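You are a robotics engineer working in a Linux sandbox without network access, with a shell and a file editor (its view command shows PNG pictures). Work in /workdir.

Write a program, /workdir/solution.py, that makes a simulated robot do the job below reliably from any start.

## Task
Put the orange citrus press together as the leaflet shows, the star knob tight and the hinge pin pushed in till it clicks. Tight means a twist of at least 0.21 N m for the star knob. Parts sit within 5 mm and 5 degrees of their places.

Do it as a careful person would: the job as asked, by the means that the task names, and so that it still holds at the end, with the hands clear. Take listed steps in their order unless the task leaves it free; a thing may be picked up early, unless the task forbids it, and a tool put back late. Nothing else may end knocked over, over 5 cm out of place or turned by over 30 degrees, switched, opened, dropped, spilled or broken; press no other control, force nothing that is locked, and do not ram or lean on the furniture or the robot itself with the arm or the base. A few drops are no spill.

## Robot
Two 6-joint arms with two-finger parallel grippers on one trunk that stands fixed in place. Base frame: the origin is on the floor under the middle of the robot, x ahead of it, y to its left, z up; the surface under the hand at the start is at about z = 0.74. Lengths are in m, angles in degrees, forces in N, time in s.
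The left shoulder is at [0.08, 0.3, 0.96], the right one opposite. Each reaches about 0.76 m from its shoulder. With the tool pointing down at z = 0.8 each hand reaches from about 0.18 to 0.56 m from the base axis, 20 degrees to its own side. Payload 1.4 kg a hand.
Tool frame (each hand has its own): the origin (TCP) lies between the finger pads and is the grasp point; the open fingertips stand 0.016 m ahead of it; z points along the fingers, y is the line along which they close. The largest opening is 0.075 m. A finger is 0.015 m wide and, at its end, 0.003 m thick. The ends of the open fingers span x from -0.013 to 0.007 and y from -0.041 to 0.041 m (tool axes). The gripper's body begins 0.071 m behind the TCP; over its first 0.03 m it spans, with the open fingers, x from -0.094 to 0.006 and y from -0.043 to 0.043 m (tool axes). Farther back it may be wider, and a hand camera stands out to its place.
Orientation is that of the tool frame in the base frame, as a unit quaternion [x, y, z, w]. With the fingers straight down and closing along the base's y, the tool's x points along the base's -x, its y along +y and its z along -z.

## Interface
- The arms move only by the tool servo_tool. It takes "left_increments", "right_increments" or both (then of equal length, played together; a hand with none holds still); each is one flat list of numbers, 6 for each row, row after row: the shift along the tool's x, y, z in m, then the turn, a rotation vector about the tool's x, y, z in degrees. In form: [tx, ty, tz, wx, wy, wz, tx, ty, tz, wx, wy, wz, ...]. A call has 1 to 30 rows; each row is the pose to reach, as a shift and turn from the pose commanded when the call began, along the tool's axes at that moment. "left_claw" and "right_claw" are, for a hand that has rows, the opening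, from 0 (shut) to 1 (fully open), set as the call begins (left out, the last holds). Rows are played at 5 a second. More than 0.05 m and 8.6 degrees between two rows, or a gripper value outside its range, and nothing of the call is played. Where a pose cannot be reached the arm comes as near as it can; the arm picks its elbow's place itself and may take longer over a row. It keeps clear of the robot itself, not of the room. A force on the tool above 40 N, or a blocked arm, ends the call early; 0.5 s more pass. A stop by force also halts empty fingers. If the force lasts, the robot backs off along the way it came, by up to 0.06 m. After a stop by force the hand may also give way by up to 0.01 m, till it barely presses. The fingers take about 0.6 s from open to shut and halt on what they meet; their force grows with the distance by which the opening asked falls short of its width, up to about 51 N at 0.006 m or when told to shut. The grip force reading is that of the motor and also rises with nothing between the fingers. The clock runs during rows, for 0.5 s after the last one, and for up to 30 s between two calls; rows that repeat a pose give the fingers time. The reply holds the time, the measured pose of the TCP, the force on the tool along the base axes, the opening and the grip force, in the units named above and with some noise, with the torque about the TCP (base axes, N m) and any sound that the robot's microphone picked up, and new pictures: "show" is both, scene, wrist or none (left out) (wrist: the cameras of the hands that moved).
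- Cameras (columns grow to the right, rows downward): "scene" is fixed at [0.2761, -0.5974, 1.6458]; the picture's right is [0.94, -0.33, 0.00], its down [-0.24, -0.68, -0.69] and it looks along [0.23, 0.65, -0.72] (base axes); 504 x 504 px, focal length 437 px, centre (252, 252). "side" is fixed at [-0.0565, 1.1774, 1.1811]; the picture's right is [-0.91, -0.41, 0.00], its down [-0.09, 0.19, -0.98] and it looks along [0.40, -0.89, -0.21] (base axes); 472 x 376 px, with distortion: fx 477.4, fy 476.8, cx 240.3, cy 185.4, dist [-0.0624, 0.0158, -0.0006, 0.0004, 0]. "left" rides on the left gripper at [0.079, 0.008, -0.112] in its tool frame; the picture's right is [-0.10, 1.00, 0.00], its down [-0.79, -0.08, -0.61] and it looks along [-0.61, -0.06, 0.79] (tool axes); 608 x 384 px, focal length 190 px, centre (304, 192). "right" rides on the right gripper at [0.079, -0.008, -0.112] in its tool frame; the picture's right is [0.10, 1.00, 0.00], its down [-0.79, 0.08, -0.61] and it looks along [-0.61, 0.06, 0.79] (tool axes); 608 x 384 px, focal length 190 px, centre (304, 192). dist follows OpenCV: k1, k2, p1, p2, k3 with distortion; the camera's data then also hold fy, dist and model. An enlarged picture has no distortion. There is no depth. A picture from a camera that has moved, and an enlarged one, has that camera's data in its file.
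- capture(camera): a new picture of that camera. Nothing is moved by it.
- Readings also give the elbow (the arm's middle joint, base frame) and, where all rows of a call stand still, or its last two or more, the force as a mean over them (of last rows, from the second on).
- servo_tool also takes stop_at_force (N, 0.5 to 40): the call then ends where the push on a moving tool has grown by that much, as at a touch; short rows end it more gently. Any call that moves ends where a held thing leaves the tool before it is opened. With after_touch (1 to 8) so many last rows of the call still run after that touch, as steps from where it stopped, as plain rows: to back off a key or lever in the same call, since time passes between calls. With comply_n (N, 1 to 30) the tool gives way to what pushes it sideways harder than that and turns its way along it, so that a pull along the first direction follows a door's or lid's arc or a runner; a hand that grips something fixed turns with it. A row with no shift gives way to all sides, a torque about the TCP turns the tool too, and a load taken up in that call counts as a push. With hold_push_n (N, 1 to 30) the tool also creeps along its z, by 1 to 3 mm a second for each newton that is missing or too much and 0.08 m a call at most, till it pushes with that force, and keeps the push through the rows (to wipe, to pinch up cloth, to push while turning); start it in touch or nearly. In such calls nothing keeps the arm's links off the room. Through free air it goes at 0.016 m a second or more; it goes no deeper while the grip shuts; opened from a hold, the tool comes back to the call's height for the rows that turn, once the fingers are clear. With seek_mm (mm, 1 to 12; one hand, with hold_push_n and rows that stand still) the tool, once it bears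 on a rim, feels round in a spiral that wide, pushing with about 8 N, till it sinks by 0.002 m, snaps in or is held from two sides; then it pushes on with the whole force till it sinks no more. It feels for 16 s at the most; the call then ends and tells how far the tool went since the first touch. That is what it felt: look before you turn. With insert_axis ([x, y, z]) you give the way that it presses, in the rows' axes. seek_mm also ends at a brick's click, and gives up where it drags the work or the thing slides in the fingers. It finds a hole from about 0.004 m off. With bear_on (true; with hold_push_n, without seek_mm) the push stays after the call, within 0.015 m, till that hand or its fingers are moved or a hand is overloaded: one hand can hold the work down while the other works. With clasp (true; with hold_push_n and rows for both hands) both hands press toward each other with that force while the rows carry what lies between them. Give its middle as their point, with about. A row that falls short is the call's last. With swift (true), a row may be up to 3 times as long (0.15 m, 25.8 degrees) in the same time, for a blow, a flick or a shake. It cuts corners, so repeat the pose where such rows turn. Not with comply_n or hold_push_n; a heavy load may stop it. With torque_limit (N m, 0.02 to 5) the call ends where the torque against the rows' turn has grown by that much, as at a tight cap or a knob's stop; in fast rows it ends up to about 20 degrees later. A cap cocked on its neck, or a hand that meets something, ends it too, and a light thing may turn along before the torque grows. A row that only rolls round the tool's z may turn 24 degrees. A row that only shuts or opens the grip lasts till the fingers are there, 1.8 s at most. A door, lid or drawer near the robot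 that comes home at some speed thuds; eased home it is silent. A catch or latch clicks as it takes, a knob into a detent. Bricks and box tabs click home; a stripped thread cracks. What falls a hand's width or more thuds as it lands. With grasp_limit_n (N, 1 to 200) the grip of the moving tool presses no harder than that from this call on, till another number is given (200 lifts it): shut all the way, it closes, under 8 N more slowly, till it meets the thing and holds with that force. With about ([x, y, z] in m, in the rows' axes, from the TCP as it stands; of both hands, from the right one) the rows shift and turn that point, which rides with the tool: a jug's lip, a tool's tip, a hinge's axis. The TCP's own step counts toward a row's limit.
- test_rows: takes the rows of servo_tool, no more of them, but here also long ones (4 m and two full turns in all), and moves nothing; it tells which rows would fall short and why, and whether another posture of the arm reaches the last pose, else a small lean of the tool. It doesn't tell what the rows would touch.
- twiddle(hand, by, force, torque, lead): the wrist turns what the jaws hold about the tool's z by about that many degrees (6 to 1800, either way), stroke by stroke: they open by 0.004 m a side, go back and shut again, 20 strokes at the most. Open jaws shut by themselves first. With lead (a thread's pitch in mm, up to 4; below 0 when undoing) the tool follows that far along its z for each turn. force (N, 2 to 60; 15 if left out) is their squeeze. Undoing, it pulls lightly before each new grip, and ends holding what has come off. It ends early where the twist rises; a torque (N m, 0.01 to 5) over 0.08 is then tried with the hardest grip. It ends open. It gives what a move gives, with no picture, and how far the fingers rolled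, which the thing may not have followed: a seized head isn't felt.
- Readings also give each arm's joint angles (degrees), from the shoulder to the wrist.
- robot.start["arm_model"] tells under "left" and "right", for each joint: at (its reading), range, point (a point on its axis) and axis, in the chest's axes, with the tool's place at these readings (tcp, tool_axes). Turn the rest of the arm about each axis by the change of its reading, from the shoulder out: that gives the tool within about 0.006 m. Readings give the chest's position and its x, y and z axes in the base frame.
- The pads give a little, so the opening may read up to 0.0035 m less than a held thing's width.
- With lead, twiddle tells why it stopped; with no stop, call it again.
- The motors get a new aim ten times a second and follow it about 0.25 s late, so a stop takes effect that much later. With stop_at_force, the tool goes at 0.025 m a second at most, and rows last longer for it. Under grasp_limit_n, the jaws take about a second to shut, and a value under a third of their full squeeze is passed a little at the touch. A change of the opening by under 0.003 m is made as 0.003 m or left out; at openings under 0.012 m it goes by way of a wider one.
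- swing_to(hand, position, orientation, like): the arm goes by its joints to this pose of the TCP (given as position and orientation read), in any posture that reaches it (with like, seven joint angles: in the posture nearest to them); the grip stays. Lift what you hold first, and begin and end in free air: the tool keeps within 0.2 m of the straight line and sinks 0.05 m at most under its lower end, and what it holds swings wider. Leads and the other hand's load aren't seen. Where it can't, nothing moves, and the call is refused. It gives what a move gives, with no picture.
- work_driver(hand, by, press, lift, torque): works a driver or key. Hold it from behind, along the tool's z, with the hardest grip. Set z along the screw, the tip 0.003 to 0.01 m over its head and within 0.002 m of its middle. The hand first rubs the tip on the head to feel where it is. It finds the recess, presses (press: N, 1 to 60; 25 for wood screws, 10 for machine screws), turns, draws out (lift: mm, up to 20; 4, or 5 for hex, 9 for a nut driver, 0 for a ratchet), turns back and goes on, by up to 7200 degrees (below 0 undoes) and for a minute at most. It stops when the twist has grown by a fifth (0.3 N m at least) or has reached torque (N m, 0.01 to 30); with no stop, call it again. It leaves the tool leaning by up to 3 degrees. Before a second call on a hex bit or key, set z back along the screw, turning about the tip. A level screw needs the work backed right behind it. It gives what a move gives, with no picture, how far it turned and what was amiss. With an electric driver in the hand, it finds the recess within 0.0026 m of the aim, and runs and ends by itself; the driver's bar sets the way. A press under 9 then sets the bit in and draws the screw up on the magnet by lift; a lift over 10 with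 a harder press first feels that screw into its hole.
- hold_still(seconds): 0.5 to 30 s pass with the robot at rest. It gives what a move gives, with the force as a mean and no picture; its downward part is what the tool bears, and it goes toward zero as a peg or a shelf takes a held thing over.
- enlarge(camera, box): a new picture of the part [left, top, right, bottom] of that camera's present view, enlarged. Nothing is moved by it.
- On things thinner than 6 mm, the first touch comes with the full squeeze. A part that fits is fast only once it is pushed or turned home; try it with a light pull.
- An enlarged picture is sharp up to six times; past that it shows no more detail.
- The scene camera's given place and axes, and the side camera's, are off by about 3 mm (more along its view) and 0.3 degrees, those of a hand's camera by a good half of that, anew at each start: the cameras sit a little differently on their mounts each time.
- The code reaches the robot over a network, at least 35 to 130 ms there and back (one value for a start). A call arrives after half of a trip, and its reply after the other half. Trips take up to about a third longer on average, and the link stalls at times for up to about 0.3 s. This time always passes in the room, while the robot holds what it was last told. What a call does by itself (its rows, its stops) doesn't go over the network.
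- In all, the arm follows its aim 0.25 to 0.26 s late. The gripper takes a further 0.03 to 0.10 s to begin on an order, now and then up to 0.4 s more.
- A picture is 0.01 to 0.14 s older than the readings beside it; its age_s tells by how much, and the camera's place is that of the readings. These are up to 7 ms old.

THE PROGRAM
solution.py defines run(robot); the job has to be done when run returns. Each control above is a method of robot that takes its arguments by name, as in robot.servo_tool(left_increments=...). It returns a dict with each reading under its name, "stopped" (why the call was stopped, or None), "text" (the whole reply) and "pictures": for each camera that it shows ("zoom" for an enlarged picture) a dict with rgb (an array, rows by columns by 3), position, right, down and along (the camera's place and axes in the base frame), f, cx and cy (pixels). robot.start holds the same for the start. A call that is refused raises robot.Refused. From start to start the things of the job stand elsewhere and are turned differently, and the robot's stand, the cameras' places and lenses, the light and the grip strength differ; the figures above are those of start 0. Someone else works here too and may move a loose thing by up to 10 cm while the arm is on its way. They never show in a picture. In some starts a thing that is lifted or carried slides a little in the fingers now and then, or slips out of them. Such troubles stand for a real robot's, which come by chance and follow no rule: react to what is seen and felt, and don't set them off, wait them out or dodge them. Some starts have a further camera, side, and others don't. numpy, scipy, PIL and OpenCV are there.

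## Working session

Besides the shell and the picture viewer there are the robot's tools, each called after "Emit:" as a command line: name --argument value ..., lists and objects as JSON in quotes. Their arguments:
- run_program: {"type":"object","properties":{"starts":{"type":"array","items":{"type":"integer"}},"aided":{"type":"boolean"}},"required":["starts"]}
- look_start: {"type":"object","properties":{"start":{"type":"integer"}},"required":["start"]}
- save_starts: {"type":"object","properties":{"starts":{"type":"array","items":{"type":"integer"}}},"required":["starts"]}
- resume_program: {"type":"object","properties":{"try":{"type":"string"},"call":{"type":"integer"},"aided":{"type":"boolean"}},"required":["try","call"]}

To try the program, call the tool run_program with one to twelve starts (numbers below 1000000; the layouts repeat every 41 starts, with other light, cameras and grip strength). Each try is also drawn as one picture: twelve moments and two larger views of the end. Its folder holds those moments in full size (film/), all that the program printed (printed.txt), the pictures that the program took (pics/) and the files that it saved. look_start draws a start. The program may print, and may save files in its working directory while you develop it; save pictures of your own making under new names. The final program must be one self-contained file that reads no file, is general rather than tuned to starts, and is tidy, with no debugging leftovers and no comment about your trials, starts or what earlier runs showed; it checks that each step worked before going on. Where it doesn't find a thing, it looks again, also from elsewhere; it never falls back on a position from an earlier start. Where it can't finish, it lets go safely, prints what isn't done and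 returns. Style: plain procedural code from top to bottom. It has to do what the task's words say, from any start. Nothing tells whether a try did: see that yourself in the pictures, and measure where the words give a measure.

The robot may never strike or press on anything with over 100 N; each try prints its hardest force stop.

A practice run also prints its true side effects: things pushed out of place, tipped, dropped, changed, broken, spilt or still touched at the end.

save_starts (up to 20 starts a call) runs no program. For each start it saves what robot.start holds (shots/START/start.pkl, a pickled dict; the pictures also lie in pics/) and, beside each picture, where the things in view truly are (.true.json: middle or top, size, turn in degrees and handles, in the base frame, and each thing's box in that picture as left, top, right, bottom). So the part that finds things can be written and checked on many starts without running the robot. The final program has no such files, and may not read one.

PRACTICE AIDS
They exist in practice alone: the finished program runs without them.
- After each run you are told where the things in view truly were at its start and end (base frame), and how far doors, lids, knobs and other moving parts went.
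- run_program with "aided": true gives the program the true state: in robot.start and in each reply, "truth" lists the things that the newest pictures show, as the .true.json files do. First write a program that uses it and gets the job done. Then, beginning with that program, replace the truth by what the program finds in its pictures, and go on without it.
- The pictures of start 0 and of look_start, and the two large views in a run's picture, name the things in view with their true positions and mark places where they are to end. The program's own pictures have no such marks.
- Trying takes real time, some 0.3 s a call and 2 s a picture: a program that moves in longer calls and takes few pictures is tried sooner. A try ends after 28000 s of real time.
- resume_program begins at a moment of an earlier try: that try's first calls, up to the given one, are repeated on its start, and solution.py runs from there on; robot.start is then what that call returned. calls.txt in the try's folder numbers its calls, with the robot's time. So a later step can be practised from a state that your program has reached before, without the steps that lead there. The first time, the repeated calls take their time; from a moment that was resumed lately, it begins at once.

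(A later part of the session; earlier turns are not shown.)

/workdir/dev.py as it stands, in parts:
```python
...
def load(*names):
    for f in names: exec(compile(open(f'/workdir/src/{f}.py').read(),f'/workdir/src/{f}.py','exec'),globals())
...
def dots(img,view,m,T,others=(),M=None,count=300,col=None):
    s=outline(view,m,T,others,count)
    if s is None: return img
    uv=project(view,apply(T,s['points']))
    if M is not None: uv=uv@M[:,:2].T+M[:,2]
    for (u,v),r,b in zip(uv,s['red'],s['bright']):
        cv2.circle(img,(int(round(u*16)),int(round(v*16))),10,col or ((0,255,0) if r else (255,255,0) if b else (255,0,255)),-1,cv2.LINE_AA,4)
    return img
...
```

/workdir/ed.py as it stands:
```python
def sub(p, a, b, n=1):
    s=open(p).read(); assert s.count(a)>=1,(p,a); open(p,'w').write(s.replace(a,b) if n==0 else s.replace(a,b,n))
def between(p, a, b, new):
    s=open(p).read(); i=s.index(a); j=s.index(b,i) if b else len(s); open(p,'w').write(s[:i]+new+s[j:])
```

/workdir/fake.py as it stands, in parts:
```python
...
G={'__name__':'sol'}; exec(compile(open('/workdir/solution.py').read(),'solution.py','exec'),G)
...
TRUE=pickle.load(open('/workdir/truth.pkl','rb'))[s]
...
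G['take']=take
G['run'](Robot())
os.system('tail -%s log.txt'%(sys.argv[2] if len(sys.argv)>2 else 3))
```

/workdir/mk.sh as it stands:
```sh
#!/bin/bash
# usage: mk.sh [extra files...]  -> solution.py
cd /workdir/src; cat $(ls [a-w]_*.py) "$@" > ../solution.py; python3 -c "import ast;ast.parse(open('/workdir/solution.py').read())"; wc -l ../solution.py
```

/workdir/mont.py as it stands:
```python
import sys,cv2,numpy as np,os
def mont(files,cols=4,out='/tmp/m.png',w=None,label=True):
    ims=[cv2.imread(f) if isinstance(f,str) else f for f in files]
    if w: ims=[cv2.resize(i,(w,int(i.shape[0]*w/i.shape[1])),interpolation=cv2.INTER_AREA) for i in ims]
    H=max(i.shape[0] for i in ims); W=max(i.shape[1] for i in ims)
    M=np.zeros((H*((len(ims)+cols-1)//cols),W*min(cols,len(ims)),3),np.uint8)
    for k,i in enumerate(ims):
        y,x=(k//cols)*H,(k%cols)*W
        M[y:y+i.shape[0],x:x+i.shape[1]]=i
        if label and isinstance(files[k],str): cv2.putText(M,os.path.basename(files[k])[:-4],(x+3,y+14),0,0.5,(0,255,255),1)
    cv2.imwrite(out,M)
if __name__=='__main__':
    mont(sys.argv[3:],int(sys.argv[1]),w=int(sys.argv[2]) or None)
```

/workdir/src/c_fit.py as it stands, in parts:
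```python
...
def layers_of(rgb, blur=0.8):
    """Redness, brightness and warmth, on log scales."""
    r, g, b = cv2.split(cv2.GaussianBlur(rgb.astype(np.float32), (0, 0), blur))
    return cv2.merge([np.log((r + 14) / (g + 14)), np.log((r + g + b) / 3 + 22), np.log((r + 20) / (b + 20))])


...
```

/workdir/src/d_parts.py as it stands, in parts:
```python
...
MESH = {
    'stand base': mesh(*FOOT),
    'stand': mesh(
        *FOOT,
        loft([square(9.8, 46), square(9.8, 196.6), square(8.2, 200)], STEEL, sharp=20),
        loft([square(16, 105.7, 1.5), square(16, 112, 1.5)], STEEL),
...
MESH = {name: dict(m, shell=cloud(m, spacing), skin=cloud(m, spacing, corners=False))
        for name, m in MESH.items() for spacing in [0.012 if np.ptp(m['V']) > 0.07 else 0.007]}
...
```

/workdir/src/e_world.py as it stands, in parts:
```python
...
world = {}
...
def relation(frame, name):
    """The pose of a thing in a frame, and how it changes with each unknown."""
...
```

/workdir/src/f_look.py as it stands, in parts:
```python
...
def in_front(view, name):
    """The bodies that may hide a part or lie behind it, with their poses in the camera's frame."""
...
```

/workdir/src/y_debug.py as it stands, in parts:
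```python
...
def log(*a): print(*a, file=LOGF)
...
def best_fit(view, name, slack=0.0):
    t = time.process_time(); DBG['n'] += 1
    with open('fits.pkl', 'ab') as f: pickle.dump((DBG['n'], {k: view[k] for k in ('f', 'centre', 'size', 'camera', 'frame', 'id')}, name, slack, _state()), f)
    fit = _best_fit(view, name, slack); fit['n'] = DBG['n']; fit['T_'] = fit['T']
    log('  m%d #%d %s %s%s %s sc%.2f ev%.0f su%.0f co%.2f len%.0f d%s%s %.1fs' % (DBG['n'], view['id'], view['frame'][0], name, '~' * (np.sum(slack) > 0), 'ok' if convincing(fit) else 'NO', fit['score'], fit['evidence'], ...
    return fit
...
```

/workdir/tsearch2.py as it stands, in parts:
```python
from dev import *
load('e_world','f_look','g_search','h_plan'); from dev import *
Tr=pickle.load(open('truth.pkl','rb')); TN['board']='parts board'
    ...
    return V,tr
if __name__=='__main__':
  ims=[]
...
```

```bash
cd /workdir; python3 - <<'EOF'
from ed import *
sub('src/y_debug.py',"'~' * (np.sum(slack) > 0)","'~' * int(np.ndim(slack) > 0)")
sub('fake.py',"G['run']","""_find=G['find']
def find(camera,plan,n,rests,least):
    if n=='knob': _find(camera,plan,n,rests,least)
    t=TRUE.get(G['TN'][n],dict(centre=[.45,-.09,0],yaw=0)); c=t['centre']
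    T=G['shift'](c[0],c[1],.74 if n in('stand','board') else .749)@G['turn']('z',G['wrap'](t['yaw'],90) if n=='board' else t['yaw']+90*(n=='pin'))@G['rest_pose'](n,(0,0))
    G['believe'](n,T,G['lying'](n,T)); return True
G['find']=find
G['run']""")
EOF
./mk.sh y_debug.py; time python3 fake.py 6 12 | cut -c1-200; grep -v '^  ' /tmp/fk/log.txt | tr '\n' ' ' | cut -c1-2500
```

```text
1944 ../solution.py
  #218 s l n1 on  off [0. 0. 0.] 0.0 F[0 0 0] w22.0 
  #219 s l n3 on w=34  off [0. 0. 0.] 0.0 F[0 0 0] w34.0 
  #220 s l n6  off [-0.  0.  0.] 0.0 F[0 0 0] w34.0 
  m180 #221 l head ok sc0.80 ev30 su0 co1.00 len300 d[0. 0. 0.][0. 0. 0.] 0.0s
    learn m180 err [-28.5 151.6 163. ] off 0.0 0.0 0.0
  m181 #221 l pin ok sc0.80 ev30 su0 co1.00 len300 d[0. 0. 0.][0. 0. 0.] 0.0s
  m182 #221 l pin~ ok sc0.80 ev30 su0 co1.00 len300 d[0. 0. 0.][0. 0. 0.] 0.0s
    learn m181 err [ -4.4 232.7 174.3] off -0.0 0.0 0.0
next_step() #221
  #222 s l n17  off [-0.  0.  0.] 0.0 F[0 0 0] w34.0 
  #223 s l n17 on  off [-0.  0.  0.] 0.0 F[0 0 0] w34.0 
END calls 223 real 20s cpu 21s fitted ['ring', 'funnel', 'cone', 'head', 'knob', 'lever', 'pin']
next_step() #2 survey(ring) #2 find(scene . knob . 0.3) #6 next_step() #11 move_stand() #11 take(left stand lean20 w20) #11 next_step() #25 take(left ring lean4 w14) #25 bring(left ring) #33 line_up(left ring . 0.113) #34 line_up(left ring . 0.091) #38 slide_in(left ring . .) #40 leave(left ring .) #44 next_step() #48 take(right funnel lean50 w5) #48 bring(right funnel) #56 line_up(right funnel . 0.04) #57 line_up(right funnel . 0.023) #61 slide_in(right funnel . .) #63 leave(right funnel .) #67 next_step() #71 take(left cone lean40 w49) #71 bring(left cone) #81 line_up(left cone . 0.017) #83 slide_in(left cone . .) #85 leave(left cone .) #89 next_step()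 #93 take(left head lean10 w33) #93 put_down(left head .) #100 next_step() #108 take(left head lean20 w33) #108 bring(left head) #115 line_up(left head . 0.053) #116 line_up(left head . 0.031) #120 slide_in(left head . .) #122 leave(left head .) #126 next_step() #130 take(left knob lean0 w29) #130 bring(left knob) #137 line_up(left knob . 0.015) #140 screw_on(left .) #142 click (np.float64(0.008000000000000118), np.float64(0.0), np.float64(0.0)) leave(left knob .) #144 next_step() #148 take(left lever lean50 w11) #148 put_down(left lever .) #155 next_step() #163 take(left lever lean20 w11) #163 bring(left lever) #170 line_up(left lever . 0.043) #171 line_up(left lever . 0.024) #175 slide_in(left lever . .) #177 wiggle_in(left lever . 0.023 0.012 0.0015) #177 leave(left lever .) #181 next_step() #185 take(left pin lean0 w22) #185 put_down(left pin .) #192 next_step() #200 take(left pin lean10 w22) #200 bring(left pin) #207 line_up(left pin . 0.04) #209 slide_in(left pin . 0.003) #211 click (np.float64(-0.01200000000000015), np.float64(2.439272519661037e-16), np.float64(8.537736462515939e-07)) leave(left pin .) #217 next_step() #221 END calls 223 real 20s cpu 21s fitted ['ring', 'funnel', 'cone', 'head', 'knob', 'lever', 'pin'] 
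real	0m20.502s
user	0m20.203s
sys	0m0.390s
```

```bash
cd /workdir; cat > rep.py <<'EOF'
"""rep.py RUN m...  : replays fits of a run with the present code; overlays in /tmp/m.png (red = expected, green = fit)"""
from dev import *
load('e_world','f_look','g_search','h_plan'); from dev import *
def entries(run):
    out={}
    with open(f'/workdir/runs/{run}/fits.pkl','rb') as f:
        while True:
            try: e=pickle.load(f)
            except EOFError: break
            out[e[0]]=e[1:]
    return out
def restore(run,e):
    v,name,slack,st=e; world.clear(); world.update(pickle.loads(pickle.dumps(st)))
    rgb=cv2.imread(f'/workdir/runs/{run}/v{v["id"]:03d}.jpg')[...,::-1].copy()
    return dict(v,rgb=rgb,layers=layers_of(rgb)),name,slack
def overlay(v,name,f,label):
    img=v['rgb'][...,::-1].copy(); o=in_front(v,name)
    dots(img,v,MESH[name],relation(v['frame'],name)[0],o,count=60,col=(0,0,255))
    dots(img,v,MESH[name],f['T'],o,count=150,col=(0,255,0))
    cv2.putText(img,label,(4,22),0,.7,(0,0,0),4); cv2.putText(img,label,(4,22),0,.7,(0,255,255),2); return img
if __name__=='__main__':
    ims=[]
    for a in sys.argv[1:]:
        if 'start' in a: run=a; E=entries(run); continue
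        for n in (range(int(a.split('-')[0]),int(a.split('-')[1])+1) if '-' in a else [int(a)]):
            v,name,slack=restore(run,E[n]); f=best_fit(v,name,slack)
            print(run,n,name,'sc%.2f ev%.0f su%.0f co%.2f len%.0f'%(f['score'],f['evidence'],f['surprise'],f['colour'],1000*f['length']),(1000*f['offset'][:3]).round(1),np.degrees(f['offset'][3:]).round(1))
            ims.append(overlay(v,name,f,'%d %s %.2f'%(n,name,f['score'])))
    c=2 if len(ims)<=4 else 3 if len(ims)<=9 else 4
    mont(ims,c,w={2:608,3:480,4:400}[c])
EOF
cat > brief.sh <<'EOF'
#!/bin/bash
# brief.sh RUNNO : one paragraph a start
for d in /workdir/runs/$1_*; do echo "== $(basename $d)"; grep -v '^  ' $d/log.txt | grep -v '^next_step\|^line_up\|^find\|^bring' | sed 's/(left /(l /;s/(right /(r /;s/ \.//g' | tr '\n' ' ' | cut -c1-${2:-1500}; echo; done
EOF
chmod +x brief.sh
```

```text
(no output)
```

Emit:
run_program --starts '[6,8,14,22]' --aided true

```text
start 6: the program ran to its end; ended at 551 s after 372 calls; force stops 0; side effects: press stand is still touched; picture: runs/012_start6/film.png
truly, at the start (base frame, m): citrus press stand middle [0.455, 0.22, 0.85], turned -174.0 degrees; ring arm middle [0.433, 0.025, 0.767], turned -91.0 degrees; juice funnel middle [0.57, -0.179, 0.774], turned 178.0 degrees; reamer cone middle [0.446, -0.179, 0.769], turned -66.0 degrees; fork head middle [0.339, 0.088, 0.767], turned -91.0 degrees; press lever middle [0.548, 0.007, 0.786], turned -91.0 degrees; star knob middle [0.322, -0.136, 0.76], turned -107.0 degrees; hinge pin middle [0.333, 0.0, 0.759], turned -91.0 degrees; parts board middle [0.447, -0.047, 0.744], turned -91.0 degrees; dried pineapple packet middle [0.35, 0.405, 0.753], turned -82.0 degrees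; vent cap middle [0.47, -0.275, 0.75], turned -90.0 degrees; candied ginger tin middle [0.46, 0.408, 0.753], turned -105.0 degrees; filler cap middle [0.33, 0.49, 0.749], turned -90.0 degrees; berry bar middle [0.565, 0.4, 0.75], turned -96.0 degrees; chard marker middle [0.415, 0.525, 0.775], turned -90.0 degrees
truly, at the end (base frame, m): citrus press stand middle [0.234, 0.206, 0.846], turned -4.0 degrees; ring arm middle [0.433, 0.025, 0.767], turned -91.0 degrees; juice funnel middle [0.57, -0.179, 0.774], turned 178.0 degrees; reamer cone middle [0.446, -0.179, 0.769], turned -66.0 degrees; fork head middle [0.339, 0.088, 0.767], turned -91.0 degrees; press lever middle [0.548, 0.007, 0.786], turned -91.0 degrees; star knob middle [0.322, -0.136, 0.76], turned -107.0 degrees; hinge pin middle [0.333, 0.0, 0.759], turned -91.0 degrees

start 8: the program ran to its end; ended at 754 s after 430 calls; force stops 0; side effects: press pin is still touched; picture: runs/012_start8/film.png
truly, at the start (base frame, m): citrus press stand middle [0.451, 0.283, 0.85], turned -1.0 degrees; ring arm middle [0.44, 0.05, 0.767], turned -104.0 degrees; juice funnel middle [0.497, -0.16, 0.774], turned -104.0 degrees; reamer cone middle [0.388, -0.103, 0.769], turned -104.0 degrees; fork head middle [0.362, 0.132, 0.767], turned -104.0 degrees; press lever middle [0.548, 0.008, 0.786], turned -104.0 degrees; star knob middle [0.316, -0.003, 0.76], turned 69.0 degrees; hinge pin middle [0.337, 0.048, 0.759], turned -104.0 degrees; dried pineapple packet middle [0.3, 0.405, 0.753], turned -82.0 degrees; parts board middle [0.438, -0.023, 0.744], turned -104.0 degrees; candied ginger tin middle [0.41, 0.408, 0.753], turned -105.0 degrees; filler cap middle [0.28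, 0.49, 0.749], turned -90.0 degrees; chard marker middle [0.365, 0.525, 0.775], turned -90.0 degrees; vent cap middle [0.42, -0.275, 0.75], turned -90.0 degrees; berry bar middle [0.515, 0.4, 0.75], turned -96.0 degrees; kale marker middle [0.415, 0.525, 0.775], turned -90.0 degrees
truly, at the end (base frame, m): citrus press stand middle [0.363, 0.298, 0.85], turned 1.0 degrees; ring arm middle [0.364, 0.298, 0.87], turned 1.0 degrees; juice funnel middle [0.39, 0.298, 0.857], turned -10.0 degrees; reamer cone middle [0.392, 0.297, 0.887], turned -75.0 degrees; fork head middle [0.317, 0.297, 0.93], turned 1.0 degrees; press lever middle [0.425, 0.3, 0.906], turned 2.0 degrees; star knob middle [0.305, 0.297, 0.96], turned 134.0 degrees; hinge pin middle [-0.041, 0.456, 0.989], turned -144.0 degrees; filler cap middle [0.28, 0.49, 0.749], turned -90.0 degrees; level float middle [0.275, 0.565, 0.781], turned -90.0 degrees; dried pineapple packet middle [0.3, 0.405, 0.753], turned -82.0 degrees

start 14: the program ran to its end; ended at 1268 s after 744 calls; force stops 0; side effects: none; picture: runs/012_start14/film.png
truly, at the start (base frame, m): citrus press stand middle [0.288, 0.218, 0.85], turned 157.0 degrees; ring arm middle [0.319, -0.021, 0.767], turned -91.0 degrees; juice funnel middle [0.474, -0.205, 0.774], turned 87.0 degrees; reamer cone middle [0.246, -0.215, 0.769], turned -158.0 degrees; fork head middle [0.225, 0.043, 0.767], turned -91.0 degrees; press lever middle [0.433, -0.039, 0.786], turned -91.0 degrees; star knob middle [0.217, -0.089, 0.76], turned -167.0 degrees; hinge pin middle [0.218, -0.044, 0.759], turned -91.0 degrees; parts board middle [0.332, -0.092, 0.744], turned -91.0 degrees; candied ginger tin middle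 [0.36, 0.358, 0.753], turned -105.0 degrees; dried pineapple packet middle [0.25, 0.355, 0.753], turned -82.0 degrees; berry bar middle [0.465, 0.35, 0.75], turned -96.0 degrees; lamp post middle [0.481, 0.448, 0.835], turned -90.0 degrees; kale marker middle [0.365, 0.475, 0.775], turned -90.0 degrees; chard marker middle [0.315, 0.475, 0.775], turned -90.0 degrees; basil marker middle [0.415, 0.475, 0.775], turned -90.0 degrees
truly, at the end (base frame, m): citrus press stand middle [0.263, 0.202, 0.85], turned 4.0 degrees; ring arm middle [0.319, -0.021, 0.767], turned -91.0 degrees; juice funnel middle [0.474, -0.205, 0.774], turned 87.0 degrees; reamer cone middle [0.246, -0.215, 0.769], turned -158.0 degrees; fork head middle [0.225, 0.043, 0.767], turned -91.0 degrees; press lever middle [0.433, -0.039, 0.786], turned -91.0 degrees; star knob middle [0.217, -0.089, 0.76], turned -167.0 degrees; hinge pin middle [0.218, -0.044, 0.759], turned -91.0 degrees; level float middle [0.225, 0.515, 0.781], turned -90.0 degrees; filler cap middle [0.23, 0.44, 0.749], turned -90.0 degrees; drying tray middle [0.272, -0.49, 0.756], turned -90.0 degrees; dried pineapple packet middle [0.25, 0.355, 0.753], turned -82.0 degrees; chard marker middle [0.315, 0.475, 0.775], turned -90.0 degrees

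start 22: the program ran to its end; ended at 434 s after 324 calls; force stops 0; side effects: none; picture: runs/012_start22/film.png
truly, at the start (base frame, m): citrus press stand middle [0.484, 0.227, 0.85], turned 159.0 degrees; ring arm middle [0.441, 0.001, 0.767], turned -90.0 degrees; juice funnel middle [0.545, -0.19, 0.774], turned -90.0 degrees; reamer cone middle [0.419, -0.194, 0.769], turned 112.0 degrees; fork head middle [0.346, 0.063, 0.767], turned -90.0 degrees; press lever middle [0.556, -0.015, 0.786], turned -90.0 degrees; star knob middle [0.306, -0.186, 0.76], turned 98.0 degrees; hinge pin middle [0.341, -0.025, 0.759], turned -90.0 degrees; parts board middle [0.456, -0.07, 0.744], turned -90.0 degrees; dried pineapple packet middle [0.35, 0.355, 0.753], turned -82.0 degrees; candied ginger tin middle [0.46, 0.358, 0.753], turned -105.0 degrees; filler cap middle [0.33, 0.44, 0.749], turned -90.0 degrees; vent cap middle [0.47, -0.325, 0.75], turned -90.0 degrees; chard marker middle [0.415, 0.475, 0.775], turned -90.0 degrees; berry bar middle [0.565, 0.35, 0.75], turned -96.0 degrees; kale marker middle [0.465, 0.475, 0.775], turned -90.0 degrees
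truly, at the end (base frame, m): citrus press stand middle [0.423, 0.171, 0.867], turned 83.0 degrees; ring arm middle [0.437, -0.015, 0.767], turned -87.0 degrees; juice funnel middle [0.545, -0.19, 0.774], turned -90.0 degrees; reamer cone middle [0.419, -0.194, 0.769], turned 112.0 degrees; fork head middle [0.345, 0.063, 0.767], turned -87.0 degrees; press lever middle [0.556, -0.015, 0.786], turned -90.0 degrees; star knob middle [0.306, -0.186, 0.76], turned 98.0 degrees; hinge pin middle [0.341, -0.025, 0.759], turned -90.0 degrees
```

```bash
cd /workdir; ./brief.sh 012 1300; grep -h END runs/012*/log.txt
```

```text
== 012_start14
survey(ring) #2 move_stand() #20 take(l stand lean0 w20) #20 move_stand() #35 take(l stand lean0 w20) #35 move_stand() #48 take(l stand lean10 w20) #48 move_stand() #60 take(l stand lean10 w20) #60 move_stand() #72 take(l stand lean10 w20) #72 move_stand() #84 take(l stand lean10 w20) #84 move_stand() #96 take(l stand lean10 w20) #96 move_stand() #108 take(l stand lean10 w20) #108 move_stand() #121 take(l stand lean10 w20) #121 move_stand() #133 take(l stand lean10 w20) #133 move_stand() #145 take(l stand lean10 w20) #145 move_stand() #159 take(l stand lean10 w20) #159 move_stand() #172 take(l stand lean10 w20) #172 move_stand() #186 take(l stand lean10 w20) #186 move_stand() #198 take(l stand lean10 w20) #198 move_stand() #210 take(l stand lean10 w20) #210 move_stand() #222 take(l stand lean10 w20) #222 move_stand() #236 take(l stand lean10 w20) #236 move_stand() #248 take(l stand lean10 w20) #248 move_stand() #260 take(l stand lean10 w20) #260 move_stand() #272 take(l stand lean10 w20) #272 move_stand() #284 take(l stand lean10 w20) #284 move_stand() #296 take(l stand lean10 w20) #296 move_stand() #308 take(l stand lean10 w20) #308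 move_stand() #320 take(l stand lean10 w20) #320 move_stand() #332 take(l stand lean10 w20) #332 move_stand() #344 take(l stand lean10 w20) #344 move

== 012_start22
survey(ring) #2 move_stand() #20 take(l stand lean30 w20) #20 TROUBLE the stand is not where it was recover() #34 survey(ring) #35 TROUBLE the stand is nowhere to be seen recover() #78 survey(ring) #78 TROUBLE the stand is nowhere to be seen recover() #117 survey(ring) #117 TROUBLE the stand is nowhere to be seen recover() #160 survey(ring) #160 TROUBLE the stand is nowhere to be seen recover() #202 survey(ring) #202 TROUBLE the stand is nowhere to be seen recover() #242 survey(ring) #242 TROUBLE the stand is nowhere to be seen recover() #283 survey(ring) #283 TROUBLE the stand is nowhere to be seen END calls 324 real 771s cpu 68s fitted [] 

== 012_start6
survey(ring) #2 move_stand() #19 take(l stand lean20 w20) #19 move_stand() #35 take(l stand lean0 w20) #35 move_stand() #49 take(l stand lean0 w20) #49 move_stand() #63 take(l stand lean0 w20) #63 move_stand() #77 take(l stand lean0 w20) #77 TROUBLE the stand is not where it was recover() #89 survey(ring) #90 TROUBLE the stand is nowhere to be seen recover() #132 survey(ring) #132 TROUBLE the stand is nowhere to be seen recover() #171 survey(ring) #171 TROUBLE the stand is nowhere to be seen recover() #209 survey(ring) #209 TROUBLE the stand is nowhere to be seen recover() #250 survey(ring) #250 TROUBLE the stand is nowhere to be seen recover() #292 survey(ring) #292 TROUBLE the stand is nowhere to be seen recover() #333 survey(ring) #333 TROUBLE the stand is nowhere to be seen END calls 372 real 1081s cpu 70s fitted [] 

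== 012_start8
survey(ring) #2 move_stand() #25 take(l stand lean0 w20) #25 take(l ring lean4 w14) #37 slide_in(l ring) #57 leave(l ring) #61 take(l funnel lean45 w5) #65 slide_in(l funnel) #86 leave(l funnel) #90 take(l cone lean25 w49) #94 slide_in(l cone) #111 leave(l cone) #115 take(l head lean10 w33) #119 put_down(l head) #126 take(l head lean20 w33) #135 slide_in(l head) #160 leave(l head) #164 take(l knob lean0 w29) #168 screw_on(l) #183 time_s: 293.0 left_position: [0.3057, 0.2973, 0.9685] left_orientation: [-0.022, 1.0, -0.008, 0.021] left_wrist_force: [2.4, -0.8, 1.0] left_mean force: [2.17, -0.18, 0.67] left_ft_torque: [-0.02, 0.0, 0.02] left_gripper_width: 0.0483 left_gripper_force: 0.1 left_joint angles: [-0.4, 1.6, 0.0, 105.2, 70.7, 89.0, 2.2] left_elbow: [0.0872, 0.3, 1.2241] right_position: [-0.056, -0.4669, 0.9988] right_orientation: [0.887, 0.46, -0.04, 0.021] right_wrist_force: [0.4, -0.1, -0.3] right_mean force: [0.12, -0.06, 0.22] right_ft_torque: [0.03, 0.0, -0.01] right_gripper_width: 0.0751 right_gripper_force: 0.1 right_joint angles: [-124.9, -10.0, 0.0, 108.7, 76.1, 90.0, 0.3] right_elbow: [0.0752, -0.279, 1.2201] chest position: [-0.0001, -0.0001, 0.9601] chest axes: [[1.0, 0.0, 0.0], [0.0, 1.0, 0.0], [0.0, 0.0, 1.0]] fingers rolled: 900.0 strokes: 7 (np.float64(0.002

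END calls 744 real 2175s cpu 51s fitted []
END calls 324 real 771s cpu 68s fitted []
END calls 372 real 1081s cpu 70s fitted []
END calls 430 real 1809s cpu 52s fitted ['ring', 'funnel', 'cone', 'head', 'knob', 'lever']
```

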